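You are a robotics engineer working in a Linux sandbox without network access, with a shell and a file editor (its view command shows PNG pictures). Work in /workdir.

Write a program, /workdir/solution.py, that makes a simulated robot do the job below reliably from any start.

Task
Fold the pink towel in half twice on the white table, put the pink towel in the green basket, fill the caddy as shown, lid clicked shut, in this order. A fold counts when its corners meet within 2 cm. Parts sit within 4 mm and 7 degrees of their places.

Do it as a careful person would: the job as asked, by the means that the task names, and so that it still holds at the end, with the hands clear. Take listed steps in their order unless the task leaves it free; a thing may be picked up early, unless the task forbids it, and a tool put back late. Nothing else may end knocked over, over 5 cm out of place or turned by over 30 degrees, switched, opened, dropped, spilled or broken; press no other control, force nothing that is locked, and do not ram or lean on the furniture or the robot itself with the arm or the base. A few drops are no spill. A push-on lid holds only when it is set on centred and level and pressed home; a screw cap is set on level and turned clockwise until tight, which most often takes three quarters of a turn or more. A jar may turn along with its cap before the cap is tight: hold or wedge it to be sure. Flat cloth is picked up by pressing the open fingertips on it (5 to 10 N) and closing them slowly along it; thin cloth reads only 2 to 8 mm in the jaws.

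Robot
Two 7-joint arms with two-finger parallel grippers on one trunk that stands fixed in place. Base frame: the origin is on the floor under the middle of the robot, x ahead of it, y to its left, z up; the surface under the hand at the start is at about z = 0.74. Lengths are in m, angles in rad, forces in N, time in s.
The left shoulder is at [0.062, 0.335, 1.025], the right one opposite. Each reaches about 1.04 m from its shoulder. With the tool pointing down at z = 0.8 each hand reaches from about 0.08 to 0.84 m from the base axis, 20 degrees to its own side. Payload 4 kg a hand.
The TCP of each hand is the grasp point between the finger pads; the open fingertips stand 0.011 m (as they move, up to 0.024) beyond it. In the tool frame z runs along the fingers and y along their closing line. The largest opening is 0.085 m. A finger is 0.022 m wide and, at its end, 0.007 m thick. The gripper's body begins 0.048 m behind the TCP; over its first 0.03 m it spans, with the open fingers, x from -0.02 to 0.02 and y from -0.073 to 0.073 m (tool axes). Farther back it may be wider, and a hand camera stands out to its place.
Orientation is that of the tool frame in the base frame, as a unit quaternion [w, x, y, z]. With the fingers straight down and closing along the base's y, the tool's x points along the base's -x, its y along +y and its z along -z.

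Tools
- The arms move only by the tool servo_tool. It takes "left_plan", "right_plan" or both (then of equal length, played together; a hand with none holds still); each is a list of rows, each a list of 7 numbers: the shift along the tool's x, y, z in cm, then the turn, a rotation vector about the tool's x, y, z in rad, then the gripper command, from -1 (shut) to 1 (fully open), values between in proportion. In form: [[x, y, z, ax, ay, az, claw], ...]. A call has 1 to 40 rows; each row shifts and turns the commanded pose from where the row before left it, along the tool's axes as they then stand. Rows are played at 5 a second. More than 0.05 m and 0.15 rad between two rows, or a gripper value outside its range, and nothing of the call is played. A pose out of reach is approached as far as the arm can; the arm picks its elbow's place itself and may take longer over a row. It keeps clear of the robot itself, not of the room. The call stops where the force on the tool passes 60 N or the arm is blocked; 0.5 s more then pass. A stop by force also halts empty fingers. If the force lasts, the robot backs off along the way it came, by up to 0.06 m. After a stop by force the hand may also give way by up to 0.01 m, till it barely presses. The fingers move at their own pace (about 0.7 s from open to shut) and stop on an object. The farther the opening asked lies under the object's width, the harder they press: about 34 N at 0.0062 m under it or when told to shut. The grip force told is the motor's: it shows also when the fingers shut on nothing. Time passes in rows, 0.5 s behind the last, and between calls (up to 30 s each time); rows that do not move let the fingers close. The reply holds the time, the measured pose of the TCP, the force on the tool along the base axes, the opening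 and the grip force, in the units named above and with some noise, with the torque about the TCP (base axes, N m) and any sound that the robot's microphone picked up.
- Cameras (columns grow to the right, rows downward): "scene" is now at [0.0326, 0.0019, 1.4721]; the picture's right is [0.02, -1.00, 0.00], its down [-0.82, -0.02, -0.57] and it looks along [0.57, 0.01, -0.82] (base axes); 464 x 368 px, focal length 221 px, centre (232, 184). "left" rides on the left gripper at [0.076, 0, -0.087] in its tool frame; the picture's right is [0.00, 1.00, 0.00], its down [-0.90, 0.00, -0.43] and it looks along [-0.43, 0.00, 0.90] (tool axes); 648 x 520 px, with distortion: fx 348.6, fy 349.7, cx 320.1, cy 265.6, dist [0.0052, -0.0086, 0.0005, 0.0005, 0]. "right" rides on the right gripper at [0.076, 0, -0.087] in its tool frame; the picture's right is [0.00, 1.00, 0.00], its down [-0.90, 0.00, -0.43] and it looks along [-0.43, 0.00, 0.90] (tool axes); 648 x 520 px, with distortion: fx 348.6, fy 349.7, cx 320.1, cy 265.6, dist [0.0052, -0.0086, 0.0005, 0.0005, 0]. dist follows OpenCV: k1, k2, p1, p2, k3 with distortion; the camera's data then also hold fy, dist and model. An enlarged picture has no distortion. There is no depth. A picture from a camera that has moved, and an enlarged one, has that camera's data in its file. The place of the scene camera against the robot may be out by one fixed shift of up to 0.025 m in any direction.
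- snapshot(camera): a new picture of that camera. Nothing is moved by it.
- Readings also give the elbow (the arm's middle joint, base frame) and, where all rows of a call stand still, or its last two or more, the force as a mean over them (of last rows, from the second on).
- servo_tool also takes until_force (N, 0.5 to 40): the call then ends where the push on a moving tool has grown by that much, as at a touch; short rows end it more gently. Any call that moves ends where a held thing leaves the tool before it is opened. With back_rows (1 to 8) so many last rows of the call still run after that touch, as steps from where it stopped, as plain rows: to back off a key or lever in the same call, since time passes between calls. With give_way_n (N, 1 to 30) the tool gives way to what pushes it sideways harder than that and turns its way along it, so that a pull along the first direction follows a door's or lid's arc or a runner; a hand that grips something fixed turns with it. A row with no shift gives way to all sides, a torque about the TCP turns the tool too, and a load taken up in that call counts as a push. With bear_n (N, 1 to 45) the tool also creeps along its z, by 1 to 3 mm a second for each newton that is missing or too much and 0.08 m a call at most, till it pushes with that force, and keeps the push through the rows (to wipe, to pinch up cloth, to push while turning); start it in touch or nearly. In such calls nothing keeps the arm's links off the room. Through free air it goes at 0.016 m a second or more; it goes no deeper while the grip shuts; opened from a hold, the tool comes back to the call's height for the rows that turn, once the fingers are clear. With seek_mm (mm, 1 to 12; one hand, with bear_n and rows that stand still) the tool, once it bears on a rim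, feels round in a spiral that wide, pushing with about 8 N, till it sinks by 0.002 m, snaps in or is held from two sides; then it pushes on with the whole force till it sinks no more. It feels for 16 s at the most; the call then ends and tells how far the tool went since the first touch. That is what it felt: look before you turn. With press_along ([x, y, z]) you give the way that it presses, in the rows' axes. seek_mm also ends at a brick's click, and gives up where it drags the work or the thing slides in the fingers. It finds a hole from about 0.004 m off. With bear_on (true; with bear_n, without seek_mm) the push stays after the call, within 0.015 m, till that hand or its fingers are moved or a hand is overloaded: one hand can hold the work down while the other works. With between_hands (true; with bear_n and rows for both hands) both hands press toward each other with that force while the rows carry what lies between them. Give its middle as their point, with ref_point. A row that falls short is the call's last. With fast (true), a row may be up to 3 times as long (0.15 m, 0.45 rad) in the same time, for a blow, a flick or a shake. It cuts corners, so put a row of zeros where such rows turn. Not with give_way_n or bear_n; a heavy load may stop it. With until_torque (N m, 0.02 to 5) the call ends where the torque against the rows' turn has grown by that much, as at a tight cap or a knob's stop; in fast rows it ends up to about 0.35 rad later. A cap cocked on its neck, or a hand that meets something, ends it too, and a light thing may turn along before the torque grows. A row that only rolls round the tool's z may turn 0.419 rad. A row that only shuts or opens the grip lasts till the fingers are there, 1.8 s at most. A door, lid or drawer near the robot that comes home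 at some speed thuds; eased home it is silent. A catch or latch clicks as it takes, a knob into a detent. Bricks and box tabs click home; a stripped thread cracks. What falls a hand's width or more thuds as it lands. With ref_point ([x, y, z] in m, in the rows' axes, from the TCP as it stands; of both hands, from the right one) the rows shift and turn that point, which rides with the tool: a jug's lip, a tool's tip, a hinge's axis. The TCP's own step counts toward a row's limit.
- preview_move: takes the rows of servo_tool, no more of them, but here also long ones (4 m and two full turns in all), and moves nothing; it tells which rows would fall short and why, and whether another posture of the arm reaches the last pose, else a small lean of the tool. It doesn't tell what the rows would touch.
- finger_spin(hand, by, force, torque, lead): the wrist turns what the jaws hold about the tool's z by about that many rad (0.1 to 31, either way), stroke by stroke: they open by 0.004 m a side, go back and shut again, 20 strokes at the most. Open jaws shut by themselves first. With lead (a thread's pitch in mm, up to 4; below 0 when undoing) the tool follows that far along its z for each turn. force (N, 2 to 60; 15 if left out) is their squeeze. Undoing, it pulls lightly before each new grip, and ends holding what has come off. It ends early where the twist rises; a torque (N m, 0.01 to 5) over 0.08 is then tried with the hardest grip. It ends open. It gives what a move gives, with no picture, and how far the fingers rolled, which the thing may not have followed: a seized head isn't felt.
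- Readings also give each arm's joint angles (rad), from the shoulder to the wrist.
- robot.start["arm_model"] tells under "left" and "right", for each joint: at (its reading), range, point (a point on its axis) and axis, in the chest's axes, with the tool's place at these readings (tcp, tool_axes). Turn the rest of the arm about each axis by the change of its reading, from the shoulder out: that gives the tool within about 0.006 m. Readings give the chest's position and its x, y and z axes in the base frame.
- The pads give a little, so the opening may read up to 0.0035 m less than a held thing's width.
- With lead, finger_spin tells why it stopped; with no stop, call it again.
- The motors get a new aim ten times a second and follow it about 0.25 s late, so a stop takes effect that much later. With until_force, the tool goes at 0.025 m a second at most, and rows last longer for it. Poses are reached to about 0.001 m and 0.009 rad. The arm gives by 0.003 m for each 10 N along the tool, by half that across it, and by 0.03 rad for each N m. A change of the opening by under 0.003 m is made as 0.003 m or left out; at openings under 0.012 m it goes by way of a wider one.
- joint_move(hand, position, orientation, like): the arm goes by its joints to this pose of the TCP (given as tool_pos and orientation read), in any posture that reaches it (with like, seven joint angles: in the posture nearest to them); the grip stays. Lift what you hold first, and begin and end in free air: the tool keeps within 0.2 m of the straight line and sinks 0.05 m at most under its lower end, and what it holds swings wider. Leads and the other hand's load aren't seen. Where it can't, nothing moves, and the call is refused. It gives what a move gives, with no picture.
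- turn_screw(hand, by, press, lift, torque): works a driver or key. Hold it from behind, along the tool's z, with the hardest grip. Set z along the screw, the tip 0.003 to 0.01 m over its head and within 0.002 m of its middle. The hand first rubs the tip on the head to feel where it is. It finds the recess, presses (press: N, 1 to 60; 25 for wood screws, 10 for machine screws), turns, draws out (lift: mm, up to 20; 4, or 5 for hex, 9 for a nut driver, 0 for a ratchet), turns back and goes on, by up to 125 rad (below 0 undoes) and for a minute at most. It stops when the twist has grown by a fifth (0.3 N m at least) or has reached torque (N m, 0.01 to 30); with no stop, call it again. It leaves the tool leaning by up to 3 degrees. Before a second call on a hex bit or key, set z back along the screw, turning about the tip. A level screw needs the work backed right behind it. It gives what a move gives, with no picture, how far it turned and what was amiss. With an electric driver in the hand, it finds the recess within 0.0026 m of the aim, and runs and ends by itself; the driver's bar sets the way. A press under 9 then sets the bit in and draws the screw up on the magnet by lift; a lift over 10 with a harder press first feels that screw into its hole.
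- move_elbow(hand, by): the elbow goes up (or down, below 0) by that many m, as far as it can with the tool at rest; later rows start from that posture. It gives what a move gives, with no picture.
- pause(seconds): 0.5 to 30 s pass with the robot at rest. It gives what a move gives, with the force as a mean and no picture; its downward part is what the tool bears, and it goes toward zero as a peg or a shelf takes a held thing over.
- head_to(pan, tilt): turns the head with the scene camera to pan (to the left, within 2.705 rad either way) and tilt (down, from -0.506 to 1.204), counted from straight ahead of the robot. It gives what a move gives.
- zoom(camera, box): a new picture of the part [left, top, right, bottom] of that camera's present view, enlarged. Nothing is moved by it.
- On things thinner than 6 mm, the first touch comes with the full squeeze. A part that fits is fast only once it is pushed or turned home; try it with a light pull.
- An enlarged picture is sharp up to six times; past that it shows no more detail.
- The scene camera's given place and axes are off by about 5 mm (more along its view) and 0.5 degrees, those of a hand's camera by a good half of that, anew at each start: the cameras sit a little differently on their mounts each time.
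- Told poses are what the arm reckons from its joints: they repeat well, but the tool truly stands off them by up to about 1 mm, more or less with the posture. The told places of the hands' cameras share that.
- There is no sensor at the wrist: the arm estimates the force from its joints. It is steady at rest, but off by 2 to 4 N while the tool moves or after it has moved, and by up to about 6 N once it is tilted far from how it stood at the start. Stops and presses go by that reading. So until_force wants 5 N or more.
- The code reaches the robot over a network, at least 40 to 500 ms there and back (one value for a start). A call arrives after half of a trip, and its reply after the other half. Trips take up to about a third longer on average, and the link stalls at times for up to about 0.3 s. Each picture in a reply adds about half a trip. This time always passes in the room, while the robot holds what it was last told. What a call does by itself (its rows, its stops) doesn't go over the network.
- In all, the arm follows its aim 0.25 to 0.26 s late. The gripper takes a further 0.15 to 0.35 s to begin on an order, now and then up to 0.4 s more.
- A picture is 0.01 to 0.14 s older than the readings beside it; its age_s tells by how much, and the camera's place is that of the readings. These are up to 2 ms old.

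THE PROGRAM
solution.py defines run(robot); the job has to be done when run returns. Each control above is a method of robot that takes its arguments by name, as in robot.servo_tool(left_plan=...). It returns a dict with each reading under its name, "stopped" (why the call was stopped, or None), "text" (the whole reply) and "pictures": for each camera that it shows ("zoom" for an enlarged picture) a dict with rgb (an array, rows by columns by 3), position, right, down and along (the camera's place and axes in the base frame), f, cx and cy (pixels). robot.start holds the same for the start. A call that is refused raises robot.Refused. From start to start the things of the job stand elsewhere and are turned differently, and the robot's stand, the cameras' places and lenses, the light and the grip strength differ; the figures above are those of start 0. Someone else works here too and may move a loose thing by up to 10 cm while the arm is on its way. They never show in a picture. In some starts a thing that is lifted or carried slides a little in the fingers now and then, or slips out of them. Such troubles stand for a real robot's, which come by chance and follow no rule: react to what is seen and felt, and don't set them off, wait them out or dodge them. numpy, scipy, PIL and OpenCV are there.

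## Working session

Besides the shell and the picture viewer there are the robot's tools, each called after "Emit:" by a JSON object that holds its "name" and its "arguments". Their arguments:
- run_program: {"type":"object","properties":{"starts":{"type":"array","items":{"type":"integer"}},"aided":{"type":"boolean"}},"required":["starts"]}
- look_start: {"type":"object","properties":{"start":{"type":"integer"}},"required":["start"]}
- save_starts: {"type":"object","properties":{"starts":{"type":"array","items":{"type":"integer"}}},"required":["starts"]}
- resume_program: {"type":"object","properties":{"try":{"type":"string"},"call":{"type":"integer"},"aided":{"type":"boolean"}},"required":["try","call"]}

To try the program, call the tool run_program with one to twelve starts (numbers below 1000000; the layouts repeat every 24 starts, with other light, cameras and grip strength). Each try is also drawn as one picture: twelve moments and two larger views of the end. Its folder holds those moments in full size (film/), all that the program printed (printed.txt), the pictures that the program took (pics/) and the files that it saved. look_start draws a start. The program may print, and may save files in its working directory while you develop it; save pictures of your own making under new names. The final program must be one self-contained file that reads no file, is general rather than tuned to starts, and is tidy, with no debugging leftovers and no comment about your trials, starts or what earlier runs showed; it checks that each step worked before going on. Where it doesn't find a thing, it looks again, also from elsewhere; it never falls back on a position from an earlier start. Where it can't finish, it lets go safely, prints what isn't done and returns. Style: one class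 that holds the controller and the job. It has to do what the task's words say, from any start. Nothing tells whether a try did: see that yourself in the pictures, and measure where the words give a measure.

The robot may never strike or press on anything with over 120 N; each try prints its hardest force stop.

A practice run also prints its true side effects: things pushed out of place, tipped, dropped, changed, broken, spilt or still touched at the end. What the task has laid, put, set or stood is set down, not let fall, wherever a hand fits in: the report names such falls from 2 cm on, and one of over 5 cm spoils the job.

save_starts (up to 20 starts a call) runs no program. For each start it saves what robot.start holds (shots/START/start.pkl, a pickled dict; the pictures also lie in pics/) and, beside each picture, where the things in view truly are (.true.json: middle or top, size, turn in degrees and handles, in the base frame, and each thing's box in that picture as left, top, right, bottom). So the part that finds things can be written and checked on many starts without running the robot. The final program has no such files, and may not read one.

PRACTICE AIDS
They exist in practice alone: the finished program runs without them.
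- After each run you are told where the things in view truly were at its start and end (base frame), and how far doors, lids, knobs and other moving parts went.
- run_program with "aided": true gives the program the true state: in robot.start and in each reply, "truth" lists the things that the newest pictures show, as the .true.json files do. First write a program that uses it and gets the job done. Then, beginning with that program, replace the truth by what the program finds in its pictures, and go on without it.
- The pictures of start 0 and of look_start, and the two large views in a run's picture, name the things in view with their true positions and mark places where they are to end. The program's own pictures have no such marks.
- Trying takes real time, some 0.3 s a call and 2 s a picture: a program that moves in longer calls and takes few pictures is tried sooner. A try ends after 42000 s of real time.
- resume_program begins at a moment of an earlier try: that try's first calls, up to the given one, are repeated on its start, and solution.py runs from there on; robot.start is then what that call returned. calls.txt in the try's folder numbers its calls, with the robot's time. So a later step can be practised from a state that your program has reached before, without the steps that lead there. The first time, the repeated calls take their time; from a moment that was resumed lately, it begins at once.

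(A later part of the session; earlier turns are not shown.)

```bash
cd /workdir && ls runs | tail -12 && ls runs/078_start12 runs/078_start12/my | head -100 && cat runs/078_start12/log.txt | head -150
```

```text
077_start22
077_start43
077_start5
077_start8
078_start12
078_start16
078_start19
078_start2
078_start23
078_start3
078_start4
078_start5
runs/078_start12:
calls.txt
film
film.png
log.txt
moves.pkl
my
pics
printed.txt
solution.py

runs/078_start12/my:
004_turn_head.pkl
004_turn_head.png
005_sight.pkl
005_sight.png
007_turn_head.pkl
007_turn_head.png
008_sight.pkl
008_sight.png
010_find_basket.pkl
010_find_basket.png
012_find_parts.pkl
012_find_parts.png
014_find_parts.pkl
014_find_parts.png
016_turn_head.pkl
016_turn_head.png
019_locate.pkl
019_locate.png
024_close_in.pkl
024_close_in.png
027_still_there.pkl
027_still_there.png
038_lift_towel.pkl
038_lift_towel.png
041_seen_anew.pkl
041_seen_anew.png
050_locate.pkl
050_locate.png
054_close_in.pkl
054_close_in.png
057_still_there.pkl
057_still_there.png
070_trail.pkl
070_trail.png
073_seen_anew.pkl
073_seen_anew.png
080_upper_corner.pkl
080_upper_corner.png
087_seen_anew.pkl
087_seen_anew.png
093_near_corners.pkl
093_near_corners.png
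105_rectangle.pkl
105_rectangle.png
107_rectangle.pkl
107_rectangle.png
134_rectangle.pkl
134_rectangle.png
137_rectangle.pkl
137_rectangle.png
156_rectangle.pkl
156_rectangle.png
160_rectangle.pkl
160_rectangle.png
164_corner_view.pkl
164_corner_view.png
170_glance.pkl
170_glance.png
171_corner.pk
171_glance.pkl
171_glance.png
173_glance.pkl
173_glance.png
174_corner.pk
174_glance.pkl
174_glance.png
176_glance.pkl
176_glance.png
177_corner.pk
177_glance.pkl
177_glance.png
179_glance.pkl
179_glance.png
180_corner.pk
180_glance.pkl
180_glance.png
191_trail.pkl
191_trail.png
194_trail.pkl
194_trail.png
200_lift_towel.pkl
200_lift_towel.png
203_seen_anew.pkl
203_seen_anew.png
211_trail.pkl
211_trail.png
214_trail.pkl
214_trail.png
[0 0s r0]  layout 12
[0 0s r0]  survey
[4 18s r54]   TOWEL [0.473 0.017 0.743] [0.373 0.091 0.745] [0.355 -0.139 0.743] [0.563 -0.077 0.767] open 0.46 top 0.799 SPREAD 0.2536
[5 18s r55]   TOWEL [0.473 0.017 0.743] [0.373 0.091 0.745] [0.355 -0.139 0.743] [0.563 -0.077 0.767] open 0.46 top 0.799 SPREAD 0.2536
[7 20s r62]   TOWEL [0.473 0.017 0.743] [0.373 0.091 0.745] [0.355 -0.139 0.743] [0.563 -0.077 0.767] open 0.46 top 0.799 SPREAD 0.2536
[8 20s r64]   TOWEL [0.473 0.017 0.743] [0.373 0.091 0.745] [0.355 -0.139 0.743] [0.563 -0.077 0.767] open 0.46 top 0.799 SPREAD 0.2536
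[10 23s r71]    TOWEL [0.473 0.017 0.743] [0.373 0.091 0.745] [0.355 -0.139 0.743] [0.563 -0.077 0.767] open 0.46 top 0.799 SPREAD 0.2536
[10 23s r71]   find_basket ([0.4126 0.3263] [0.222 0.2517] -0.054) (0.409 0.326 0.76)
[12 25s r76]    TOWEL [0.473 0.017 0.743] [0.373 0.091 0.745] [0.355 -0.139 0.743] [0.563 -0.077 0.767] open 0.46 top 0.799 SPREAD 0.2536
[14 31s r94]    TOWEL [0.473 0.017 0.743] [0.373 0.091 0.745] [0.355 -0.139 0.743] [0.563 -0.077 0.767] open 0.46 top 0.799 SPREAD 0.2536
[14 31s r95]   find_parts missing () dish err[-0.4 -3 -2.8] yaw-1 tilt0.0/0; soap err[-1.6 -3.3 0.4] yaw-1 tilt0.0/0; lid err[-1.1 -3.8 0] yaw0 tilt0.0/0; mug err[1.1 -3.6 2.8] yaw20 tilt0.0/0; tube err[4.3 11 -0.3] yaw-15 tilt0.0/0; comb err[-0.8 2.5 -0] yaw3 tilt1.1/2; brush err[-1.8 -3.5 0.2] yaw-89 tilt0.7/0
[14 31s r95]   mark_lane 0.1946 -0.202 0.3016 [0.4516 -0.0054]
[16 34s r101]   TOWEL [0.473 0.017 0.743] [0.373 0.091 0.745] [0.355 -0.139 0.743] [0.563 -0.077 0.767] open 0.46 top 0.799 SPREAD 0.2536
[16 34s r101]  clear_lane
[16 34s r101]   set_aside mug
[16 34s r101]    pick mug
[16 34s r101]      best_grip mug <angle=0.3927 space=0.01 neighbour=>
[19 44s r125]      TOWEL [0.473 0.017 0.743] [0.373 0.091 0.745] [0.355 -0.139 0.743] [0.563 -0.077 0.767] open 0.46 top 0.799 SPREAD 0.2536
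[19 44s r125]      seen mug err[-4.4 0.1 0] yaw20 tilt0.0/0
[19 44s r125]      best_grip mug <angle=0.3927 space=0.01 neighbour=>
[24 54s r153]      TOWEL [0.473 0.017 0.743] [0.373 0.091 0.745] [0.355 -0.139 0.743] [0.563 -0.077 0.767] open 0.46 top 0.799 SPREAD 0.2536
[24 54s r153]      seen mug err[-4.3 0.1 0] yaw20 tilt0.0/0
[24 54s r153]      best_grip mug <angle=0.3927 space=0.01 neighbour=>
[27 58s r168]       TOWEL [0.473 0.017 0.743] [0.373 0.091 0.745] [0.355 -0.139 0.743] [0.563 -0.077 0.767] open 0.46 top 0.799 SPREAD 0.2536
[27 58s r168]      still_there mug True err[-4.3 0.1 0] yaw20 tilt0.0/0
[27 58s r168]     close_in mug 0 -> 0.3927 [0.4878 -0.1705 0.8017]
[33 72s r242]    > servo_tool stopped in row 14 (right hand): the force on the tool changed by as much as was asked; the commanded pose now 
[37 82s r273]  lift_towel
[38 82s r275]   TOWEL [0.473 0.017 0.743] [0.373 0.091 0.745] [0.355 -0.139 0.743] [0.563 -0.077 0.767] open 0.46 top 0.799 SPREAD 0.2536
[38 82s r275]   lift_by <tip=[0.3542 -0.1394] inward=[0.5245 0.8514] angle=1.596 flaw=0.0002788> <> [0.4439 -0.0213]
[41 90s r299]      TOWEL [0.473 0.017 0.743] [0.373 0.091 0.745] [0.355 -0.139 0.743] [0.563 -0.077 0.767] open 0.46 top 0.799 SPREAD 0.2536
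[41 90s r299]     seen_anew left [0.3542 -0.1394] -> <tip=[0.3551 -0.1372] inward=[0.5269 0.8499] angle=1.616 flaw=0.0002108>
[45 104s r398]     gather (0.006) ([0.3658 -0.1208 0.743])
[45 104s r398]    take_corners gaps (0.006) bite (0.02) shift [0.0009 0.0022]
[46 112s r475]    carry (0.0056) ([0.3834 0.2167 1.186])
[46 112s r475]  move_caddy
[46 112s r475]   pick caddy
[46 112s r475]     best_grip caddy <angle=0 space=0.01 neighbour=>
[50 118s r538]     TOWEL [0.386 0.132 0.806] [0.341 0.242 0.887] [0.386 0.241 1.194] [0.357 0.214 0.976] open 0.13 top 1.195 SPREAD 0.1188
[50 118s r539]     seen caddy err[3 -1.5 0] yaw-1 tilt0.0/0
[50 118s r539]     best_grip caddy <angle=3.142 space=0.01 neighbour=>
[54 124s r600]     TOWEL [0.381 0.134 0.805] [0.338 0.241 0.888] [0.386 0.24 1.194] [0.355 0.214 0.976] open 0.13 top 1.195 SPREAD 0.1153
[54 124s r601]     seen caddy err[3.3 -0.2 -0.2] yaw-1 tilt0.0/0
[54 124s r601]     best_grip caddy <angle=3.142 space=0.01 neighbour=>
[57 128s r644]      TOWEL [0.381 0.134 0.805] [0.338 0.241 0.888] [0.386 0.24 1.194] [0.355 0.214 0.976] open 0.13 top 1.195 SPREAD 0.1153
[57 128s r644]     still_there caddy True err[3.3 -0.2 -0.2] yaw-1 tilt0.0/0
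[57 128s r644]    close_in caddy 0 -> 3.142 [0.5891 0.0111 0.75]
[63 144s r813]   > servo_tool stopped in row 14 (right hand): the force on the tool changed by as much as was asked; the commanded pose now 
[67 157s r942]  opposite_corner
[69 163s r1001]     > move_elbow left hand out of reach, approached as far as the arm can: row 1
[69 163s r1001]    carry (0.0056) ([0.4217 0.2454 0.9299])
[70 163s r1004]    TOWEL [0.424 -0.081 0.746] [0.385 0.09 0.744] [0.423 0.269 0.938] [0.44 0.186 0.743] open 0.39 top 0.939 SPREAD 0.35
[70 163s r1004]   trail 0.405 true [0.025 0.197 0.245 0.375]
[70 163s r1004]  spread_out <tip=[0.4264 -0.0801] inward=[-0.0364 0.9993] angle=1.595 flaw=0.0002661>
[73 169s r1061]     TOWEL [0.424 -0.081 0.746] [0.385 0.09 0.744] [0.423 0.27 0.938] [0.44 0.186 0.743] open 0.39 top 0.939 SPREAD 0.351
[73 169s r1061]    seen_anew right [0.4264 -0.0801] -> <tip=[0.4264 -0.0844] inward=[-0.015 0.9999] angle=1.577 flaw=0.0001803>
[77 184s r1198]    gather (0.0052) ([0.425 -0.0643 0.7418])
[77 184s r1198]   take_corners gaps (0.0052) bite (0.016) shift [0.0009 0.0001]
[79 191s r1284]    > move_elbow left hand out of reach, approached as far as the arm can: row 1
[79 191s r1284]   carry (0.006 0.0052) ([0.561 0.2307 0.7909] [0.5612 -0.1566 0.7867])
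[80 191s r1287]    TOWEL [0.561 -0.17 0.808] [0.403 -0.025 0.745] [0.563 0.256 0.796] [0.401 0.093 0.743] open 0.5 top 0.808 SPREAD 0.426
[80 191s r1287]   upper_corner (right <tip=[0.4008 0.097] inward=[0.987 -0.1606] angle=1.648 flaw=0.000148>)
[80 191s r1287]   let_go right
[87 209s r1481]     TOWEL [0.599 -0.172 0.758] [0.403 -0.023 0.745] [0.563 0.256 0.796] [0.401 0.093 0.743] open 0.56 top 0.801 SPREAD 0.4295
[87 209s r1481]    seen_anew right [0.4008 0.097] -> <tip=[0.3967 0.0901] inward=[0.9862 -0.1658] angle=1.632 flaw=0.000256>
[91 224s r1648]    gather (0.0048) ([0.4172 0.0894 0.7419])
[91 224s r1648]   take_corners gaps (0.0048) bite (0.016) shift [0.0009 -0.0021]
[91 224s r1648]   hang_and_lay
[92 231s r1723]    carry (0.006 0.0052) ([0.5858 0.1002 0.8387] [0.5846 -0.1129 0.8351])
[93 231s r1725]     TOWEL [0.356 -0.142 0.743] [0.354 0.116 0.746] [0.569 0.12 0.843] [0.574 -0.125 0.85] open 0.76 top 0.85 SPREAD 0.3377
[93 231s r1725]    near_corners (<tip=[0.3536 0.1196] inward=[0.6913 -0.7226] angle=1.615 flaw=0.0003656> <tip=[0.356 -0.1439] inward=[0.6817 0.7316] angle=1.53 flaw=0.0002212>)
[94 235s r1764]    carry (0.0064 0.0052) ([0.6498 0.1022 1.099] [0.6499 -0.1121 1.099])
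[96 241s r1825]    carry (0.0068 0.0036) ([0.3067 0.1051 0.7699] [0.3069 -0.1143 0.7699])
[96 241s r1825]    let_go right left
[105 262s r1908]   TOWEL [0.608 -0.138 0.75] [0.613 0.119 0.743] [0.285 0.136 0.749] [0.273 -0.108 0.747] open 0.98 top 0.753 SPREAD 0.4236
[107 270s r1926]   TOWEL [0.608 -0.138 0.75] [0.613 0.119 0.743] [0.285 0.136 0.749] [0.273 -0.108 0.747] open 0.98 top 0.753 SPREAD 0.4236
[107 270s r1926]  rectangle ([0.2796 0.1279] [0.2738 -0.13] [0.6118 -0.1375] [0.6175 0.1204]) sides [0.338 0.258 0.338 0.258]
[107 270s r1926]  ## flat [0.285 0.136 0.749] [0.613 0.119 0.743] [0.608 -0.138 0.75] [0.273 -0.108 0.747]
[107 270s r1926]  ## parity 2
[107 270s r1926]  ## aside 0.07
[107 270s r1926]  ## rect seen-true [-5 -8] [4 1] [4 0] [1 -22] sides [338 258 338 258]
[107 270s r1926]  fold <> A
[114 295s r2017]    gather (0.0056 0.004) ([0.4581 0.0786 0.7468] [0.4508 -0.0891 0.7478])
[114 295s r2017]   take_corners gaps (0.0056 0.004) bite (0 0) shift [0.0009 -0.0021]
[115 300s r2091]   carry (0.0036 0.004) ([0.6362 0.0785 0.922] [0.6364 -0.0898 0.9218])
[118 309s r2194]    > move_elbow left hand out of reach, approached as far as the arm can: row 1
[118 309s r2194]   carry (0.0036 0.004) ([0.4079 0.0806 0.7549] [0.4068 -0.0899 0.7565])
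[120 312s r2217]   > move_elbow left hand out of reach, approached as far as the arm can: row 1
[120 312s r2217]  turn_round [0.4792 -0.0054]
[124 323s r2241]   > move_elbow left hand out of reach, approached as far as the arm can: row 1
[134 348s r2357]   TOWEL [0.356 -0.08 0.757] [0.61 -0.058 0.749] [0.611 -0.091 0.743] [0.357 -0.099 0.744] open 0.53 top 0.759 SPREAD 0.2563
[137 357s r2383]   TOWEL [0.356 -0.08 0.757] [0.61 -0.058 0.749] [0.611 -0.091 0.743] [0.357 -0.099 0.744] open 0.53 top 0.759 SPREAD 0.2563
[137 357s r2383]  rectangle ([0.3404 0.072] [0.3531 -0.1025] [0.6134 -0.0836] [0.6007 0.091]) sides [0.261 0.175 0.261 0.175]
[137 357s r2383]  ## fold1 D-A [-1 33 6] C-B [-1 19 13] AB 254
[137 357s r2383]  ## rect seen-true [2 7] [3 -26] [-3 -23] [-4 -4] sides [261 175 261 175]
[137 357s r2383]  fold <> A
[144 386s r2540]    gather (0.0088 0.0084) ([0.4764 0.0625 0.7463] [0.4837 -0.073 0.7457])
[144 386s r2540]   take_corners gaps (0.0088 0.0084) bite (0 0) shift [0.0009 -0.0021]
[145 392s r2640]   carry (0.008 0.0068) ([0.6343 0.064 0.876] [0.6344 -0.0748 0.8789])
[147 397s r2715]   carry (0.008 0.0064) ([0.4702 0.0646 0.7577] [0.4697 -0.0743 0.7563])
[152 414s r2773]   > move_elbow left hand out of reach, approached as far as the arm can: row 1
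[156 426s r2803]   TOWEL [0.549 -0.071 0.743] [0.569 -0.066 0.76] [0.573 -0.093 0.745] [0.585 -0.084 0.743] open 0.29 top 0.773 SPREAD 0.03828
[160 438s r2831]   TOWEL [0.549 -0.071 0.743] [0.569 -0.066 0.76] [0.573 -0.093 0.745] [0.585 -0.084 0.743] open 0.29 top 0.773 SPREAD 0.03828
[160 438s r2831]  rectangle ([0.4367 0.0773] [0.4554 -0.0967] [0.5877 -0.0824] [0.5689 0.0916]) sides [0.133 0.175 0.133 0.175]
[160 438s r2831]  ## fold2 gap 0.0852 A [32 -126 -178] A-D [4 -27 -15]=27 B-C [36 -13 0]=38 B-A [12 9 -2]=15 C-D [-20 -5 -17]=21 spread 38
[160 438s r2831]  ## rect seen-true [15 11] [19 -16] [39 -11] [3 2] sides [133 175 133 175]
[164 444s r2846]   TOWEL [0.549 -0.071 0.743] [0.569 -0.066 0.76] [0.573 -0.093 0.745] [0.585 -0.084 0.743] open 0.29 top 0.773 SPREAD 0.03828
[170 457s r2879]   TOWEL [0.549 -0.071 0.743] [0.569 -0.066 0.76] [0.573 -0.093 0.745] [0.585 -0.084 0.743] open 0.29 top 0.773 SPREAD 0.03828
[171 457s r2881]   TOWEL [0.549 -0.071 0.743] [0.569 -0.066 0.76] [0.573 -0.093 0.745] [0.585 -0.084 0.743] open 0.29 top 0.773 SPREAD 0.03828
[171 457s r2881]   ## glance -0.41 true width 23.1 right [0.6272 -0.1123 0.8177]
[173 459s r2887]   TOWEL [0.549 -0.071 0.743] [0.569 -0.066 0.76] [0.573 -0.093 0.745] [0.585 -0.084 0.743] open 0.29 top 0.773 SPREAD 0.03828
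[174 459s r2889]   TOWEL [0.549 -0.071 0.743] [0.569 -0.066 0.76] [0.573 -0.093 0.745] [0.585 -0.084 0.743] open 0.29 top 0.773 SPREAD 0.03828
[174 459s r2889]   ## glance -0.76 true width 17.4 right [0.6171 -0.1258 0.8173]
[176 462s r2897]   TOWEL [0.549 -0.071 0.743] [0.569 -0.066 0.76] [0.573 -0.093 0.745] [0.585 -0.084 0.743] open 0.29 top 0.773 SPREAD 0.03828
[177 462s r2899]   TOWEL [0.549 -0.071 0.743] [0.569 -0.066 0.76] [0.573 -0.093 0.745] [0.585 -0.084 0.743] open 0.29 top 0.773 SPREAD 0.03828
[177 462s r2899]   ## glance -1.11 true width 26.5 right [0.6038 -0.1359 0.8187]
[179 466s r2908]   TOWEL [0.549 -0.071 0.743] [0.569 -0.066 0.76] [0.573 -0.093 0.745] [0.585 -0.084 0.743] open 0.29 top 0.773 SPREAD 0.03828
[180 466s r2910]   TOWEL [0.549 -0.071 0.743] [0.569 -0.066 0.76] [0.573 -0.093 0.745] [0.585 -0.084 0.743] open 0.29 top 0.773 SPREAD 0.03828
[180 466s r2910]   ## glance -1.46 true width 34.4 right [0.5878 -0.1402 0.817]
[182 474s r2926]  !! check_corners RuntimeError('its corners do not meet')
[182 474s r2926]  ## measured 30.5 true 38.3
[182 474s r2926]  hang_anew
[182 474s r2926]   lift_by <tip=[0.5883 -0.0979] inward=[-0.7228 0.6911]> <> [0.5161 -0.0288]
[186 483s r2954]     > servo_tool stopped in row 7 (left hand): the force on the tool changed by as much as was asked; the commanded pose now li
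[188 492s r3066]     gather (0.006) ([0.5593 -0.0707 0.7533])
[188 492s r3066]    take_corners gaps (0.006) bite (0.04) shift [0.0009 -0.0021]
[189 499s r3142]    carry (0.0032) ([0.3812 0.2139 1.191])
[189 499s r3142]  opposite_corner
[190 504s r3193]    carry (0.0032) ([0.4212 0.2451 0.9303])
[191 504s r3196]    TOWEL [0.467 0.174 0.749] [0.421 0.248 0.931] [0.435 0.27 0.92] [0.48 0.192 0.749] open 0.19 top 0.941 SPREAD 0.1012
[191 504s r3196]   trail 0.405 true [0.003 0.03 0.198 0.2]
[192 508s r3230]   carry (0.0032) ([0.3832 0.215 1.19])
[193 512s r3277]    carry (0.0032) ([0.4212 0.1446 0.8773])
[194 512s r3279]    TOWEL [0.494 -0.001 0.748] [0.421 0.148 0.878] [0.434 0.17 0.867] [0.485 0.024 0.743] open 0.25 top 0.888 SPREAD 0.1812
[194 512s r3279]   trail 0.2919 true [0.003 0.03 0.191 0.208]
[195 514s r3293]   carry (0.0032) ([0.4211 0.1745 0.795])
[195 514s r3293]   let_go left
[197 520s r3309]   lift_towel [0.3906 -0.0834]
[200 527s r3324]    TOWEL [0.493 -0.004 0.747] [0.415 0.198 0.775] [0.453 0.196 0.766] [0.485 0.024 0.743] open 0.38 top 0.779 SPREAD 0.2165
[200 527s r3324]    lift_by <tip=[0.3905 -0.0848] inward=[0.0153 0.9999] angle=1.818 flaw=0.000754> <> [0.4132 0.0743]
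[203 537s r3350]       TOWEL [0.493 -0.004 0.747] [0.415 0.198 0.775] [0.453 0.196 0.766] [0.485 0.024 0.743] open 0.38 top 0.779 SPREAD 0.2165
[203 537s r3350]      seen_anew left [0.3905 -0.0848] -> <tip=[0.3837 -0.087] inward=[0.0333 0.9994] angle=1.743 flaw=0.0002345>
[207 547s r3417]      gather (0.0072) ([0.3851 -0.0704 0.7474])
[207 547s r3417]     take_corners gaps (0.0072) bite (0.02) shift [-0.0012 -0.0032]
[208 555s r3481]     carry (0.006) ([0.384 0.2161 1.184])
[210 562s r3540]     > move_elbow left hand out of reach, approached as far as the arm can: row 1
[210 562s r3540]    carry (0.0052) ([0.4213 0.2444 0.9299])
[211 562s r3542]    TOWEL [0.427 0.286 0.843] [0.38 0.076 0.748] [0.444 0.062 0.747] [0.366 0.256 0.791] open 0.21 top 0.946 SPREAD 0.2246
[211 562s r3543]   trail 0.405 true [0.096 0.15 0.251 0.259]
[212 566s r3575]   carry (0.0052) ([0.3819 0.2151 1.19])
```

```bash
cd /workdir && for s in 12 19 2 4 23 16 3 5; do echo "=== $s"; awk '/hang_anew/{f=1} f' runs/078_start$s/log.txt | grep -E "hang_anew|trail |lift_by|lift_towel|spread_out|!!|take_corners|upper_corner|hang_and_lay|## flat" | cut -c1-170; done
```

```text
=== 12
[182 474s r2926]  hang_anew
[182 474s r2926]   lift_by <tip=[0.5883 -0.0979] inward=[-0.7228 0.6911]> <> [0.5161 -0.0288]
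[188 492s r3066]    take_corners gaps (0.006) bite (0.04) shift [0.0009 -0.0021]
[191 504s r3196]   trail 0.405 true [0.003 0.03 0.198 0.2]
[194 512s r3279]   trail 0.2919 true [0.003 0.03 0.191 0.208]
[197 520s r3309]   lift_towel [0.3906 -0.0834]
[200 527s r3324]    lift_by <tip=[0.3905 -0.0848] inward=[0.0153 0.9999] angle=1.818 flaw=0.000754> <> [0.4132 0.0743]
[207 547s r3417]     take_corners gaps (0.0072) bite (0.02) shift [-0.0012 -0.0032]
[211 562s r3543]   trail 0.405 true [0.096 0.15 0.251 0.259]
[214 570s r3621]   trail 0.2894 true [0.101 0.144 0.256 0.283]
[217 577s r3656]   lift_towel [0.4256 -0.1124]
[220 582s r3670]    lift_by <tip=[0.4257 -0.116] inward=[0.0898 0.996] angle=1.486 flaw=0.0002913> <> [0.4157 0.0553]
[227 602s r3754]     take_corners gaps (0.004) bite (0.02) shift [-0.0025 -0.0021]
[231 616s r3884]   trail 0.405 true [0.022 0.208 0.301 0.316]
[235 624s r3927]   lift_towel [0.3886 -0.0144]
[238 630s r3944]    lift_by <tip=[0.3159 0.0328] inward=[0.945 0.3269] angle=1.549 flaw=0.0002371> <> [0.4225 0.1356]
[253 671s r4266]     take_corners gaps (0.0052) bite (0.024) shift [-0.0008 -0.0025]
[256 683s r4390]   trail 0.405 true [0.031 0.194 0.228 0.342]
[256 683s r4390]  spread_out <tip=[0.4047 -0.0463] inward=[0.3108 0.9505] angle=1.581 flaw=0.0002418>
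[263 703s r4574]   take_corners gaps (0.0028) bite (0.016) shift [0.0009 -0.0029]
[265 709s r4648]   upper_corner (right <tip=[0.4012 0.097] inward=[0.9932 -0.1165] angle=1.709 flaw=0.0004426>)
[276 742s r4976]   take_corners gaps (0.004) bite (0.016) shift [-0.0008 -0.0035]
[276 742s r4976]   hang_and_lay
[290 779s r5239]  !! rectangle RuntimeError('the towel does not lie as an even rectangle')
[290 779s r5239]  ## flat [0.273 0.135 0.743] [0.554 0.125 0.743] [0.611 -0.119 0.744] [0.276 -0.11 0.747]
[290 779s r5239]  hang_anew
[290 779s r5239]   lift_towel
[292 784s r5249]    lift_by <tip=[0.2735 -0.1122] inward=[0.7442 0.668] angle=1.697 flaw=0.0003614> <> [0.4401 0.0057]
[299 806s r5398]     take_corners gaps (0.0068) bite (0.02) shift [0.0009 -0.0029]
[302 818s r5539]   trail 0.405 true [0.026 0.198 0.226 0.351]
    self.spread_out(self.opposite_corner(other_end=same_grip))
=== 19
[185 510s r3454]  hang_anew
[185 510s r3454]   lift_by <tip=[0.5934 -0.0484] inward=[-0.6492 0.7607]> <> [0.5285 0.0277]
[191 523s r3547]    take_corners gaps (0.004) bite (0.04) shift [-0.0126 0.0059]
[194 536s r3710]   trail 0.405 true [0.023 0.038 0.144 0.179]
[197 545s r3810]   trail 0.2737 true [0.023 0.038 0.143 0.149]
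[200 552s r3841]   lift_towel [0.514 -0.0162]
[203 560s r3859]    lift_by <tip=[0.5307 -0.018] inward=[-0.4702 0.8825] angle=1.549 flaw=0.001815> <> [0.4883 0.131]
[210 580s r3969]     take_corners gaps (0.0064) bite (0.02) shift [-0.0153 0.0052]
[213 594s r4144]   trail 0.405 true [0.109 0.127 0.22 0.229]
[216 602s r4243]   trail 0.2611 true [0.108 0.129 0.221 0.237]
[219 609s r4310]   lift_towel [0.405 -0.0212]
[222 617s r4332]    lift_by <tip=[0.4039 -0.0207] inward=[0.3411 0.94] angle=1.614 flaw=0.0001876> <> [0.4625 0.1237]
[229 635s r4425]     take_corners gaps (0.0048) bite (0.02) shift [-0.0126 0.0046]
[233 649s r4543]   trail 0.405 true [0.018 0.205 0.255 0.357]
[233 649s r4543]  spread_out <tip=[0.4601 -0.0004] inward=[0.4597 0.8881] angle=1.662 flaw=0.0006232>
[240 664s r4668]   take_corners gaps (0.004) bite (0.016) shift [-0.0153 0.004]
[243 671s r4739]   upper_corner (left <tip=[0.43 0.0507] inward=[0.987 0.1604] angle=1.698 flaw=0.0006046>)
[253 703s r5061]   take_corners gaps (0.0048) bite (0.016) shift [-0.0134 0.0035]
[253 703s r5061]   hang_and_lay
[269 749s r5393]  ## flat [0.322 0.193 0.749] [0.651 0.189 0.744] [0.651 -0.067 0.751] [0.317 -0.049 0.743]
[276 781s r5581]   take_corners gaps (0.0068 0.0052) bite (0 0) shift [-0.0134 0.0035]
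[306 876s r6073]   take_corners gaps (0.0096 0.0084) bite (0 0) shift [-0.0134 0.0035]
[317 909s r6315]  !! rectangle RuntimeError('the towel does not lie as an even rectangle')
    self.hang_anew()
=== 2
[225 532s r3494]  hang_anew
[225 532s r3494]   lift_by <tip=[0.4784 0.3487] inward=[-0.6821 0.7313]> <> [0.4102 0.4218]
[246 587s r3941]    take_corners gaps (0.0084) bite (0.04) shift [-0.0175 -0.0058]
[250 602s r4135]   trail 0.405 true [0.014 0.035 0.038 0.177]
[253 610s r4232]   trail 0.2341 true [0.014 0.035 0.038 0.163]
[257 616s r4272]   lift_towel [0.4581 0.0259]
[260 621s r4285]    lift_by <tip=[0.5253 0.035] inward=[-0.7433 0.6689] angle=1.611 flaw=0.0006648> <> [0.4386 0.1288]
[267 633s r4371]     take_corners gaps (0.0092) bite (0.02) shift [-0.0196 -0.0055]
[270 646s r4519]   trail 0.405 true [0.034 0.2 0.218 0.292]
[273 657s r4604]   lift_towel [0.4261 0.1099]
[276 664s r4620]    lift_by <tip=[0.4272 0.1066] inward=[-0.2023 0.9793] angle=1.565 flaw=0.0003557> <> [0.4243 0.27]
[283 682s r4704]     take_corners gaps (0.0044) bite (0.02) shift [-0.0175 -0.0058]
[286 696s r4836]   trail 0.405 true [0.02 0.201 0.243 0.365]
    self.spread_out(self.opposite_corner(other_end=same_grip))
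=== 4
[218 520s r3051]  hang_anew
[218 520s r3051]   lift_by <tip=[0.5347 0.2683] inward=[-0.6874 0.7262]> <> [0.4659 0.341]
[239 592s r3539]    take_corners gaps (0.0067) bite (0.04) shift [-0.0177 0.0068]
[243 608s r3695]   trail 0.405 true [0.014 0.036 0.153 0.178]
[246 616s r3787]   trail 0.2858 true [0.014 0.036 0.154 0.16]
[249 622s r3833]   lift_towel [0.5567 -0.0422]
[252 627s r3844]    lift_by <tip=[0.5823 -0.0412] inward=[-0.6372 0.7707] angle=1.514 flaw=0.001757> <> [0.5223 0.1044]
[259 641s r3909]     take_corners gaps (0.0076) bite (0.02) shift [-0.0188 0.0066]
[262 654s r4026]   trail 0.405 true [0.103 0.114 0.227 0.233]
[265 662s r4114]   trail 0.2619 true [0.105 0.114 0.238 0.244]
[268 668s r4168]   lift_towel [0.4517 -0.0692]
[271 676s r4190]    lift_by <tip=[0.4496 -0.0709] inward=[0.2562 0.9666] angle=1.587 flaw=0.0004096> <> [0.4862 0.081]
[278 692s r4270]     take_corners gaps (0.0048) bite (0.02) shift [-0.0188 0.0068]
[283 708s r4424]   trail 0.405 true [0.014 0.02 0.199 0.199]
[286 715s r4499]   trail 0.2965 true [0.015 0.02 0.156 0.17]
[289 722s r4548]   lift_towel [0.4947 -0.0522]
[292 727s r4562]    lift_by <tip=[0.4951 -0.0551] inward=[0.2353 0.9719] angle=1.532 flaw=0.001377> <> [0.5073 0.1135]
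[299 744s r4648]     take_corners gaps (0.0071) bite (0.02) shift [-0.0194 0.0082]
[304 758s r4808]   trail 0.405 true [0.107 0.158 0.25 0.256]
[307 767s r4892]   trail 0.2841 true [0.109 0.136 0.259 0.26]
[310 775s r4935]   lift_towel [0.4757 -0.0642]
[313 780s r4946]    lift_by <tip=[0.5925 0.032] inward=[-0.9995 -0.0306] angle=1.56 flaw=0.001624> <> [0.4793 0.0931]
[320 793s r5016]     take_corners gaps (0.0076) bite (0.02) shift [-0.0199 0.0096]
[323 804s r5111]   trail 0.405 true [0.113 0.123 0.225 0.254]
[326 812s r5182]   trail 0.2877 true [0.121 0.134 0.22 0.277]
[329 819s r5218]   lift_towel [0.5017 -0.0812]
[332 826s r5233]    lift_by <tip=[0.5049 -0.0794] inward=[-0.2056 0.9786] angle=1.087 flaw=0.001948> <> [0.4877 0.0849]
[339 863s r5483]     take_corners gaps (0.0048) bite (0.02) shift [-0.0202 0.0083]
[341 872s r5564]  !! opposite_corner RuntimeError("the towel's opposite corner does not lie free")
[341 872s r5564]  hang_anew
[346 882s r5653]   trail 0.405 true [0.019 0.194 0.229 0.358]
[350 891s r5714]   lift_towel [0.5767 -0.0202]
[353 897s r5727]    lift_by <tip=[0.5793 -0.0227] inward=[0.018 0.9998] angle=1.703 flaw=0.0004342> <> [0.5132 0.172]
[360 915s r5798]     take_corners gaps (0.0048) bite (0.02) shift [-0.0205 0.0096]
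[365 931s r5954]   trail 0.405 true [0.021 0.202 0.231 0.365]
    self.spread_out(self.opposite_corner(other_end=same_grip))
=== 23
[232 615s r4389]  hang_anew
[232 615s r4389]   lift_by <tip=[0.4451 0.4031] inward=[-0.7752 0.6317]> <> [0.3676 0.4663]
[253 684s r5002]    take_corners gaps (0.0072) bite (0.04) shift [-0.006 0.0019]
[257 699s r5146]   trail 0.405 true [0.018 0.032 0.199 0.2]
[260 708s r5216]   trail 0.289 true [0.019 0.032 0.163 0.175]
[263 714s r5256]   lift_towel [0.448 0.0805]
[266 720s r5270]    lift_by <tip=[0.4577 0.0786] inward=[-0.0988 0.9951] angle=1.626 flaw=0.0009542> <> [0.4394 0.2455]
[273 741s r5386]     take_corners gaps (0.004) bite (0.02) shift [-0.0091 0.0009]
[276 754s r5551]   trail 0.405 true [0.094 0.157 0.246 0.257]
[279 763s r5653]   trail 0.2853 true [0.099 0.137 0.252 0.271]
[282 776s r5732]   lift_towel [0.39 0.0665]
[285 781s r5744]    lift_by <tip=[0.3921 0.0644] inward=[-0.1271 0.9919] angle=1.551 flaw=0.000309> <> [0.4101 0.227]
[292 803s r5832]     take_corners gaps (0.004) bite (0.02) shift [-0.0062 -0.0001]
[295 816s r5963]   trail 0.405 true [0.018 0.203 0.252 0.373]
    self.spread_out(self.opposite_corner(other_end=same_grip))
=== 16
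[178 428s r2497]  hang_anew
[178 428s r2497]   lift_by <tip=[0.6603 -0.1105] inward=[-0.7723 0.6352]> <> [0.5831 -0.047]
[184 441s r2581]    take_corners gaps (0.0033) bite (0.04) shift [-0.0236 -0.0038]
[187 453s r2693]   trail 0.405 true [0.02 0.196 0.242 0.367]
[187 453s r2693]  spread_out <tip=[0.5161 -0.098] inward=[0.2876 0.9577] angle=1.192 flaw=0.0008279>
[194 467s r2813]   take_corners gaps (0.0026) bite (0.016) shift [-0.0238 -0.0061]
[196 472s r2871]   upper_corner (None None)
[198 479s r2939]   upper_corner (left <tip=[0.4864 -0.0765] inward=[0.9767 0.2147] angle=1.609 flaw=0.0004003>)
[208 503s r3178]   take_corners gaps (0.0053) bite (0.016) shift [-0.0236 -0.0061]
[208 503s r3178]   hang_and_lay
[222 540s r3408]  !! rectangle RuntimeError('the towel does not lie as an even rectangle')
[222 540s r3408]  ## flat [0.398 0.104 0.761] [0.723 0.079 0.743] [0.626 -0.136 0.744] [0.376 -0.136 0.743]
[222 540s r3408]  hang_anew
[222 540s r3408]   lift_towel
[224 544s r3416]    lift_by <tip=[0.3716 -0.1365] inward=[0.8424 0.5388] angle=1.666 flaw=0.0002766> <> [0.5486 -0.0295]
[231 558s r3473]     take_corners gaps (0.0033) bite (0.02) shift [-0.0227 -0.0052]
[232 562s r3506]     !! carry RuntimeError('the towel slipped')
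[232 562s r3506]    !! lift_by RuntimeError('the towel slipped')
[235 567s r3523]    lift_by <tip=[0.4704 -0.0766] inward=[0.8913 0.4534] angle=1.497 flaw=0.001058> <> [0.547 -0.0113]
[242 601s r3756]     take_corners gaps (0.0036) bite (0.02) shift [-0.0218 -0.0061]
[245 614s r3881]   trail 0.405 true [0.032 0.032 0.182 0.213]
[248 622s r3956]   trail 0.2402 true [0.032 0.032 0.147 0.155]
[251 632s r4029]   lift_towel [0.5833 -0.1341]
[254 637s r4044]    lift_by <tip=[0.4897 -0.024] inward=[0.9994 0.0353] angle=1.513 flaw=0.0002538> <> [0.5654 0.0151]
[261 650s r4165]     take_corners gaps (0.0083) bite (0.02) shift [-0.021 -0.0072]
[265 661s r4336]   trail 0.405 true [0.141 0.149 0.157 0.163]
[268 669s r4454]   trail 0.2596 true [0.131 0.133 0.143 0.148]
[271 676s r4529]   lift_towel [0.5593 -0.0241]
[274 681s r4546]    lift_by <tip=[0.4546 0.0189] inward=[0.8281 0.5605] angle=1.666 flaw=0.0005263> <> [0.5472 0.0816]
[281 696s r4634]     take_corners gaps (0.0079) bite (0.02) shift [-0.0218 -0.0084]
[284 707s r4755]   trail 0.405 true [0.026 0.068 0.109 0.155]
[287 715s r4826]   trail 0.2656 true [0.027 0.068 0.111 0.15]
[290 720s r4862]   lift_towel [0.4733 -0.0491]
[293 725s r4873]    lift_by <tip=[0.4685 -0.0493] inward=[0.6301 0.7766] angle=1.748 flaw=0.0005374> <> [0.5399 0.0535]
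[300 745s r4976]     take_corners gaps (0.0073) bite (0.02) shift [-0.0221 -0.0087]
[304 758s r5086]   trail 0.405 true [0.119 0.137 0.25 0.258]
[307 766s r5153]   trail 0.2889 true [0.126 0.137 0.257 0.269]
[310 771s r5186]   lift_towel [0.4743 -0.1171]
[313 777s r5198]    lift_by <tip=[0.5255 -0.1056] inward=[-0.1924 0.9813] angle=1.702 flaw=0.001261> <> [0.5212 0.0194]
[320 795s r5290]     take_corners gaps (0.002) bite (0.02) shift [-0.0225 -0.0084]
[321 798s r5319]     !! carry RuntimeError('the towel slipped')
[321 798s r5319]    !! lift_by RuntimeError('the towel slipped')
[324 806s r5344]    lift_by <tip=[0.3682 0.0393] inward=[0.9815 -0.1917] angle=1.497 flaw=0.0004848> <> [0.5175 0.038]
[331 818s r5418]     take_corners gaps (0.0043) bite (0.02) shift [-0.0222 -0.0087]
[334 830s r5526]   trail 0.405 true [0.024 0.204 0.246 0.335]
    self.spread_out(self.opposite_corner(other_end=same_grip))
=== 3
[195 506s r3065]  hang_anew
[195 506s r3065]   lift_by <tip=[0.6477 0.0906] inward=[-0.7468 0.665]> <> [0.573 0.1571]
[216 571s r3599]    take_corners gaps (0.0056) bite (0.04) shift [-0.0098 -0.002]
[219 584s r3727]   trail 0.405 true [0.028 0.199 0.219 0.362]
[219 584s r3727]  spread_out <tip=[0.4871 0.1128] inward=[0.1036 0.9946] angle=1.497 flaw=0.0003398>
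[226 599s r3844]   take_corners gaps (0.0041) bite (0.016) shift [-0.0102 0.0006]
[228 605s r3905]   upper_corner (left <tip=[0.5078 0.1574] inward=[0.9968 0.0798] angle=1.578 flaw=0.0002119>)
[238 627s r4115]   take_corners gaps (0.0043) bite (0.016) shift [-0.0084 -0.002]
[238 627s r4115]   hang_and_lay
[253 669s r4465]  !! rectangle RuntimeError('the towel does not lie as an even rectangle')
[253 669s r4465]  ## flat [0.388 0.316 0.763] [0.637 0.279 0.743] [0.713 0.062 0.743] [0.376 0.073 0.743]
[253 669s r4465]  hang_anew
[253 669s r4465]   lift_towel
[255 675s r4478]    lift_by <tip=[0.3748 0.0719] inward=[0.7575 0.6528] angle=1.593 flaw=0.000315> <> [0.5433 0.1855]
[262 696s r4622]     take_corners gaps (0.0048) bite (0.02) shift [-0.0065 -0.0023]
[266 710s r4745]   trail 0.405 true [0.026 0.211 0.243 0.344]
    self.spread_out(self.opposite_corner(other_end=same_grip))
=== 5
[75 197s r1549]  hang_anew
[82 217s r1723]   trail 0.405 true [0.024 0.2 0.234 0.351]
[85 224s r1762]   lift_towel [0.397 0.0084]
[88 231s r1777]    lift_by <tip=[0.396 0.0059] inward=[0.2008 0.9796] angle=1.665 flaw=0.0002644> <> [0.4213 0.1987]
[95 253s r1871]     take_corners gaps (0.0044) bite (0.02) shift [-0.0031 -0.0097]
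[98 267s r1996]   trail 0.405 true [0.021 0.199 0.229 0.373]
[98 267s r1996]  spread_out <tip=[0.4346 -0.0184] inward=[0.0999 0.995] angle=1.672 flaw=0.0003235>
[105 283s r2158]   take_corners gaps (0.0044) bite (0.016) shift [-0.0035 -0.0094]
[107 290s r2230]   upper_corner (right <tip=[0.3899 0.1544] inward=[0.9865 -0.1641] angle=1.608 flaw=0.0001752>)
[118 320s r2514]   take_corners gaps (0.0044) bite (0.016) shift [-0.0031 -0.0097]
[118 320s r2514]   hang_and_lay
[120 327s r2617]   !! hang_and_lay RuntimeError('the towel does not come to lie flat')
[120 327s r2617]  !! spread_out RuntimeError('the towel does not come to lie flat')
[120 327s r2617]  hang_anew
[127 346s r2791]   trail 0.405 true [0.021 0.198 0.222 0.371]
[130 355s r2836]   lift_towel [0.447 -0.0166]
[133 363s r2855]    lift_by <tip=[0.4516 -0.0203] inward=[-0.0734 0.9973] angle=1.291 flaw=0.002222> <> [0.4364 0.18]
[140 412s r3137]     take_corners gaps (0.0055) bite (0.02) shift [-0.0035 -0.01]
[143 426s r3251]   trail 0.405 true [0.014 0.21 0.232 0.359]
[143 426s r3251]  spread_out <tip=[0.3752 -0.0026] inward=[0.183 0.9831] angle=1.625 flaw=0.0002105>
[150 443s r3372]   take_corners gaps (0.004) bite (0.016) shift [-0.0049 -0.0099]
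[153 451s r3440]   upper_corner (right <tip=[0.3915 0.1569] inward=[0.9877 -0.1564] angle=1.656 flaw=0.0002752>)
[164 486s r3758]   take_corners gaps (0.0044) bite (0.016) shift [-0.0035 -0.01]
[164 486s r3758]   hang_and_lay
[180 536s r4092]  ## flat [0.281 0.194 0.758] [0.605 0.186 0.743] [0.599 -0.073 0.748] [0.262 -0.049 0.745]
[188 571s r4310]   take_corners gaps (0.0055 0.004) bite (0 0) shift [-0.0035 -0.01]
[218 668s r4842]   take_corners gaps (0.0087 0.0123) bite (0 0) shift [-0.0035 -0.01]
[259 756s r5186]  !! check_corners RuntimeError('its corners do not meet')
[259 756s r5186]  hang_anew
[259 756s r5186]   lift_by <tip=[0.5892 -0.0318] inward=[-0.7282 0.6854]> <> [0.5164 0.0367]
[265 774s r5314]    take_corners gaps (0.0036) bite (0.04) shift [-0.0035 -0.01]
[268 787s r5441]   trail 0.405 true [0.008 0.196 0.223 0.361]
    self.spread_out(self.opposite_corner(other_end=same_grip))
```

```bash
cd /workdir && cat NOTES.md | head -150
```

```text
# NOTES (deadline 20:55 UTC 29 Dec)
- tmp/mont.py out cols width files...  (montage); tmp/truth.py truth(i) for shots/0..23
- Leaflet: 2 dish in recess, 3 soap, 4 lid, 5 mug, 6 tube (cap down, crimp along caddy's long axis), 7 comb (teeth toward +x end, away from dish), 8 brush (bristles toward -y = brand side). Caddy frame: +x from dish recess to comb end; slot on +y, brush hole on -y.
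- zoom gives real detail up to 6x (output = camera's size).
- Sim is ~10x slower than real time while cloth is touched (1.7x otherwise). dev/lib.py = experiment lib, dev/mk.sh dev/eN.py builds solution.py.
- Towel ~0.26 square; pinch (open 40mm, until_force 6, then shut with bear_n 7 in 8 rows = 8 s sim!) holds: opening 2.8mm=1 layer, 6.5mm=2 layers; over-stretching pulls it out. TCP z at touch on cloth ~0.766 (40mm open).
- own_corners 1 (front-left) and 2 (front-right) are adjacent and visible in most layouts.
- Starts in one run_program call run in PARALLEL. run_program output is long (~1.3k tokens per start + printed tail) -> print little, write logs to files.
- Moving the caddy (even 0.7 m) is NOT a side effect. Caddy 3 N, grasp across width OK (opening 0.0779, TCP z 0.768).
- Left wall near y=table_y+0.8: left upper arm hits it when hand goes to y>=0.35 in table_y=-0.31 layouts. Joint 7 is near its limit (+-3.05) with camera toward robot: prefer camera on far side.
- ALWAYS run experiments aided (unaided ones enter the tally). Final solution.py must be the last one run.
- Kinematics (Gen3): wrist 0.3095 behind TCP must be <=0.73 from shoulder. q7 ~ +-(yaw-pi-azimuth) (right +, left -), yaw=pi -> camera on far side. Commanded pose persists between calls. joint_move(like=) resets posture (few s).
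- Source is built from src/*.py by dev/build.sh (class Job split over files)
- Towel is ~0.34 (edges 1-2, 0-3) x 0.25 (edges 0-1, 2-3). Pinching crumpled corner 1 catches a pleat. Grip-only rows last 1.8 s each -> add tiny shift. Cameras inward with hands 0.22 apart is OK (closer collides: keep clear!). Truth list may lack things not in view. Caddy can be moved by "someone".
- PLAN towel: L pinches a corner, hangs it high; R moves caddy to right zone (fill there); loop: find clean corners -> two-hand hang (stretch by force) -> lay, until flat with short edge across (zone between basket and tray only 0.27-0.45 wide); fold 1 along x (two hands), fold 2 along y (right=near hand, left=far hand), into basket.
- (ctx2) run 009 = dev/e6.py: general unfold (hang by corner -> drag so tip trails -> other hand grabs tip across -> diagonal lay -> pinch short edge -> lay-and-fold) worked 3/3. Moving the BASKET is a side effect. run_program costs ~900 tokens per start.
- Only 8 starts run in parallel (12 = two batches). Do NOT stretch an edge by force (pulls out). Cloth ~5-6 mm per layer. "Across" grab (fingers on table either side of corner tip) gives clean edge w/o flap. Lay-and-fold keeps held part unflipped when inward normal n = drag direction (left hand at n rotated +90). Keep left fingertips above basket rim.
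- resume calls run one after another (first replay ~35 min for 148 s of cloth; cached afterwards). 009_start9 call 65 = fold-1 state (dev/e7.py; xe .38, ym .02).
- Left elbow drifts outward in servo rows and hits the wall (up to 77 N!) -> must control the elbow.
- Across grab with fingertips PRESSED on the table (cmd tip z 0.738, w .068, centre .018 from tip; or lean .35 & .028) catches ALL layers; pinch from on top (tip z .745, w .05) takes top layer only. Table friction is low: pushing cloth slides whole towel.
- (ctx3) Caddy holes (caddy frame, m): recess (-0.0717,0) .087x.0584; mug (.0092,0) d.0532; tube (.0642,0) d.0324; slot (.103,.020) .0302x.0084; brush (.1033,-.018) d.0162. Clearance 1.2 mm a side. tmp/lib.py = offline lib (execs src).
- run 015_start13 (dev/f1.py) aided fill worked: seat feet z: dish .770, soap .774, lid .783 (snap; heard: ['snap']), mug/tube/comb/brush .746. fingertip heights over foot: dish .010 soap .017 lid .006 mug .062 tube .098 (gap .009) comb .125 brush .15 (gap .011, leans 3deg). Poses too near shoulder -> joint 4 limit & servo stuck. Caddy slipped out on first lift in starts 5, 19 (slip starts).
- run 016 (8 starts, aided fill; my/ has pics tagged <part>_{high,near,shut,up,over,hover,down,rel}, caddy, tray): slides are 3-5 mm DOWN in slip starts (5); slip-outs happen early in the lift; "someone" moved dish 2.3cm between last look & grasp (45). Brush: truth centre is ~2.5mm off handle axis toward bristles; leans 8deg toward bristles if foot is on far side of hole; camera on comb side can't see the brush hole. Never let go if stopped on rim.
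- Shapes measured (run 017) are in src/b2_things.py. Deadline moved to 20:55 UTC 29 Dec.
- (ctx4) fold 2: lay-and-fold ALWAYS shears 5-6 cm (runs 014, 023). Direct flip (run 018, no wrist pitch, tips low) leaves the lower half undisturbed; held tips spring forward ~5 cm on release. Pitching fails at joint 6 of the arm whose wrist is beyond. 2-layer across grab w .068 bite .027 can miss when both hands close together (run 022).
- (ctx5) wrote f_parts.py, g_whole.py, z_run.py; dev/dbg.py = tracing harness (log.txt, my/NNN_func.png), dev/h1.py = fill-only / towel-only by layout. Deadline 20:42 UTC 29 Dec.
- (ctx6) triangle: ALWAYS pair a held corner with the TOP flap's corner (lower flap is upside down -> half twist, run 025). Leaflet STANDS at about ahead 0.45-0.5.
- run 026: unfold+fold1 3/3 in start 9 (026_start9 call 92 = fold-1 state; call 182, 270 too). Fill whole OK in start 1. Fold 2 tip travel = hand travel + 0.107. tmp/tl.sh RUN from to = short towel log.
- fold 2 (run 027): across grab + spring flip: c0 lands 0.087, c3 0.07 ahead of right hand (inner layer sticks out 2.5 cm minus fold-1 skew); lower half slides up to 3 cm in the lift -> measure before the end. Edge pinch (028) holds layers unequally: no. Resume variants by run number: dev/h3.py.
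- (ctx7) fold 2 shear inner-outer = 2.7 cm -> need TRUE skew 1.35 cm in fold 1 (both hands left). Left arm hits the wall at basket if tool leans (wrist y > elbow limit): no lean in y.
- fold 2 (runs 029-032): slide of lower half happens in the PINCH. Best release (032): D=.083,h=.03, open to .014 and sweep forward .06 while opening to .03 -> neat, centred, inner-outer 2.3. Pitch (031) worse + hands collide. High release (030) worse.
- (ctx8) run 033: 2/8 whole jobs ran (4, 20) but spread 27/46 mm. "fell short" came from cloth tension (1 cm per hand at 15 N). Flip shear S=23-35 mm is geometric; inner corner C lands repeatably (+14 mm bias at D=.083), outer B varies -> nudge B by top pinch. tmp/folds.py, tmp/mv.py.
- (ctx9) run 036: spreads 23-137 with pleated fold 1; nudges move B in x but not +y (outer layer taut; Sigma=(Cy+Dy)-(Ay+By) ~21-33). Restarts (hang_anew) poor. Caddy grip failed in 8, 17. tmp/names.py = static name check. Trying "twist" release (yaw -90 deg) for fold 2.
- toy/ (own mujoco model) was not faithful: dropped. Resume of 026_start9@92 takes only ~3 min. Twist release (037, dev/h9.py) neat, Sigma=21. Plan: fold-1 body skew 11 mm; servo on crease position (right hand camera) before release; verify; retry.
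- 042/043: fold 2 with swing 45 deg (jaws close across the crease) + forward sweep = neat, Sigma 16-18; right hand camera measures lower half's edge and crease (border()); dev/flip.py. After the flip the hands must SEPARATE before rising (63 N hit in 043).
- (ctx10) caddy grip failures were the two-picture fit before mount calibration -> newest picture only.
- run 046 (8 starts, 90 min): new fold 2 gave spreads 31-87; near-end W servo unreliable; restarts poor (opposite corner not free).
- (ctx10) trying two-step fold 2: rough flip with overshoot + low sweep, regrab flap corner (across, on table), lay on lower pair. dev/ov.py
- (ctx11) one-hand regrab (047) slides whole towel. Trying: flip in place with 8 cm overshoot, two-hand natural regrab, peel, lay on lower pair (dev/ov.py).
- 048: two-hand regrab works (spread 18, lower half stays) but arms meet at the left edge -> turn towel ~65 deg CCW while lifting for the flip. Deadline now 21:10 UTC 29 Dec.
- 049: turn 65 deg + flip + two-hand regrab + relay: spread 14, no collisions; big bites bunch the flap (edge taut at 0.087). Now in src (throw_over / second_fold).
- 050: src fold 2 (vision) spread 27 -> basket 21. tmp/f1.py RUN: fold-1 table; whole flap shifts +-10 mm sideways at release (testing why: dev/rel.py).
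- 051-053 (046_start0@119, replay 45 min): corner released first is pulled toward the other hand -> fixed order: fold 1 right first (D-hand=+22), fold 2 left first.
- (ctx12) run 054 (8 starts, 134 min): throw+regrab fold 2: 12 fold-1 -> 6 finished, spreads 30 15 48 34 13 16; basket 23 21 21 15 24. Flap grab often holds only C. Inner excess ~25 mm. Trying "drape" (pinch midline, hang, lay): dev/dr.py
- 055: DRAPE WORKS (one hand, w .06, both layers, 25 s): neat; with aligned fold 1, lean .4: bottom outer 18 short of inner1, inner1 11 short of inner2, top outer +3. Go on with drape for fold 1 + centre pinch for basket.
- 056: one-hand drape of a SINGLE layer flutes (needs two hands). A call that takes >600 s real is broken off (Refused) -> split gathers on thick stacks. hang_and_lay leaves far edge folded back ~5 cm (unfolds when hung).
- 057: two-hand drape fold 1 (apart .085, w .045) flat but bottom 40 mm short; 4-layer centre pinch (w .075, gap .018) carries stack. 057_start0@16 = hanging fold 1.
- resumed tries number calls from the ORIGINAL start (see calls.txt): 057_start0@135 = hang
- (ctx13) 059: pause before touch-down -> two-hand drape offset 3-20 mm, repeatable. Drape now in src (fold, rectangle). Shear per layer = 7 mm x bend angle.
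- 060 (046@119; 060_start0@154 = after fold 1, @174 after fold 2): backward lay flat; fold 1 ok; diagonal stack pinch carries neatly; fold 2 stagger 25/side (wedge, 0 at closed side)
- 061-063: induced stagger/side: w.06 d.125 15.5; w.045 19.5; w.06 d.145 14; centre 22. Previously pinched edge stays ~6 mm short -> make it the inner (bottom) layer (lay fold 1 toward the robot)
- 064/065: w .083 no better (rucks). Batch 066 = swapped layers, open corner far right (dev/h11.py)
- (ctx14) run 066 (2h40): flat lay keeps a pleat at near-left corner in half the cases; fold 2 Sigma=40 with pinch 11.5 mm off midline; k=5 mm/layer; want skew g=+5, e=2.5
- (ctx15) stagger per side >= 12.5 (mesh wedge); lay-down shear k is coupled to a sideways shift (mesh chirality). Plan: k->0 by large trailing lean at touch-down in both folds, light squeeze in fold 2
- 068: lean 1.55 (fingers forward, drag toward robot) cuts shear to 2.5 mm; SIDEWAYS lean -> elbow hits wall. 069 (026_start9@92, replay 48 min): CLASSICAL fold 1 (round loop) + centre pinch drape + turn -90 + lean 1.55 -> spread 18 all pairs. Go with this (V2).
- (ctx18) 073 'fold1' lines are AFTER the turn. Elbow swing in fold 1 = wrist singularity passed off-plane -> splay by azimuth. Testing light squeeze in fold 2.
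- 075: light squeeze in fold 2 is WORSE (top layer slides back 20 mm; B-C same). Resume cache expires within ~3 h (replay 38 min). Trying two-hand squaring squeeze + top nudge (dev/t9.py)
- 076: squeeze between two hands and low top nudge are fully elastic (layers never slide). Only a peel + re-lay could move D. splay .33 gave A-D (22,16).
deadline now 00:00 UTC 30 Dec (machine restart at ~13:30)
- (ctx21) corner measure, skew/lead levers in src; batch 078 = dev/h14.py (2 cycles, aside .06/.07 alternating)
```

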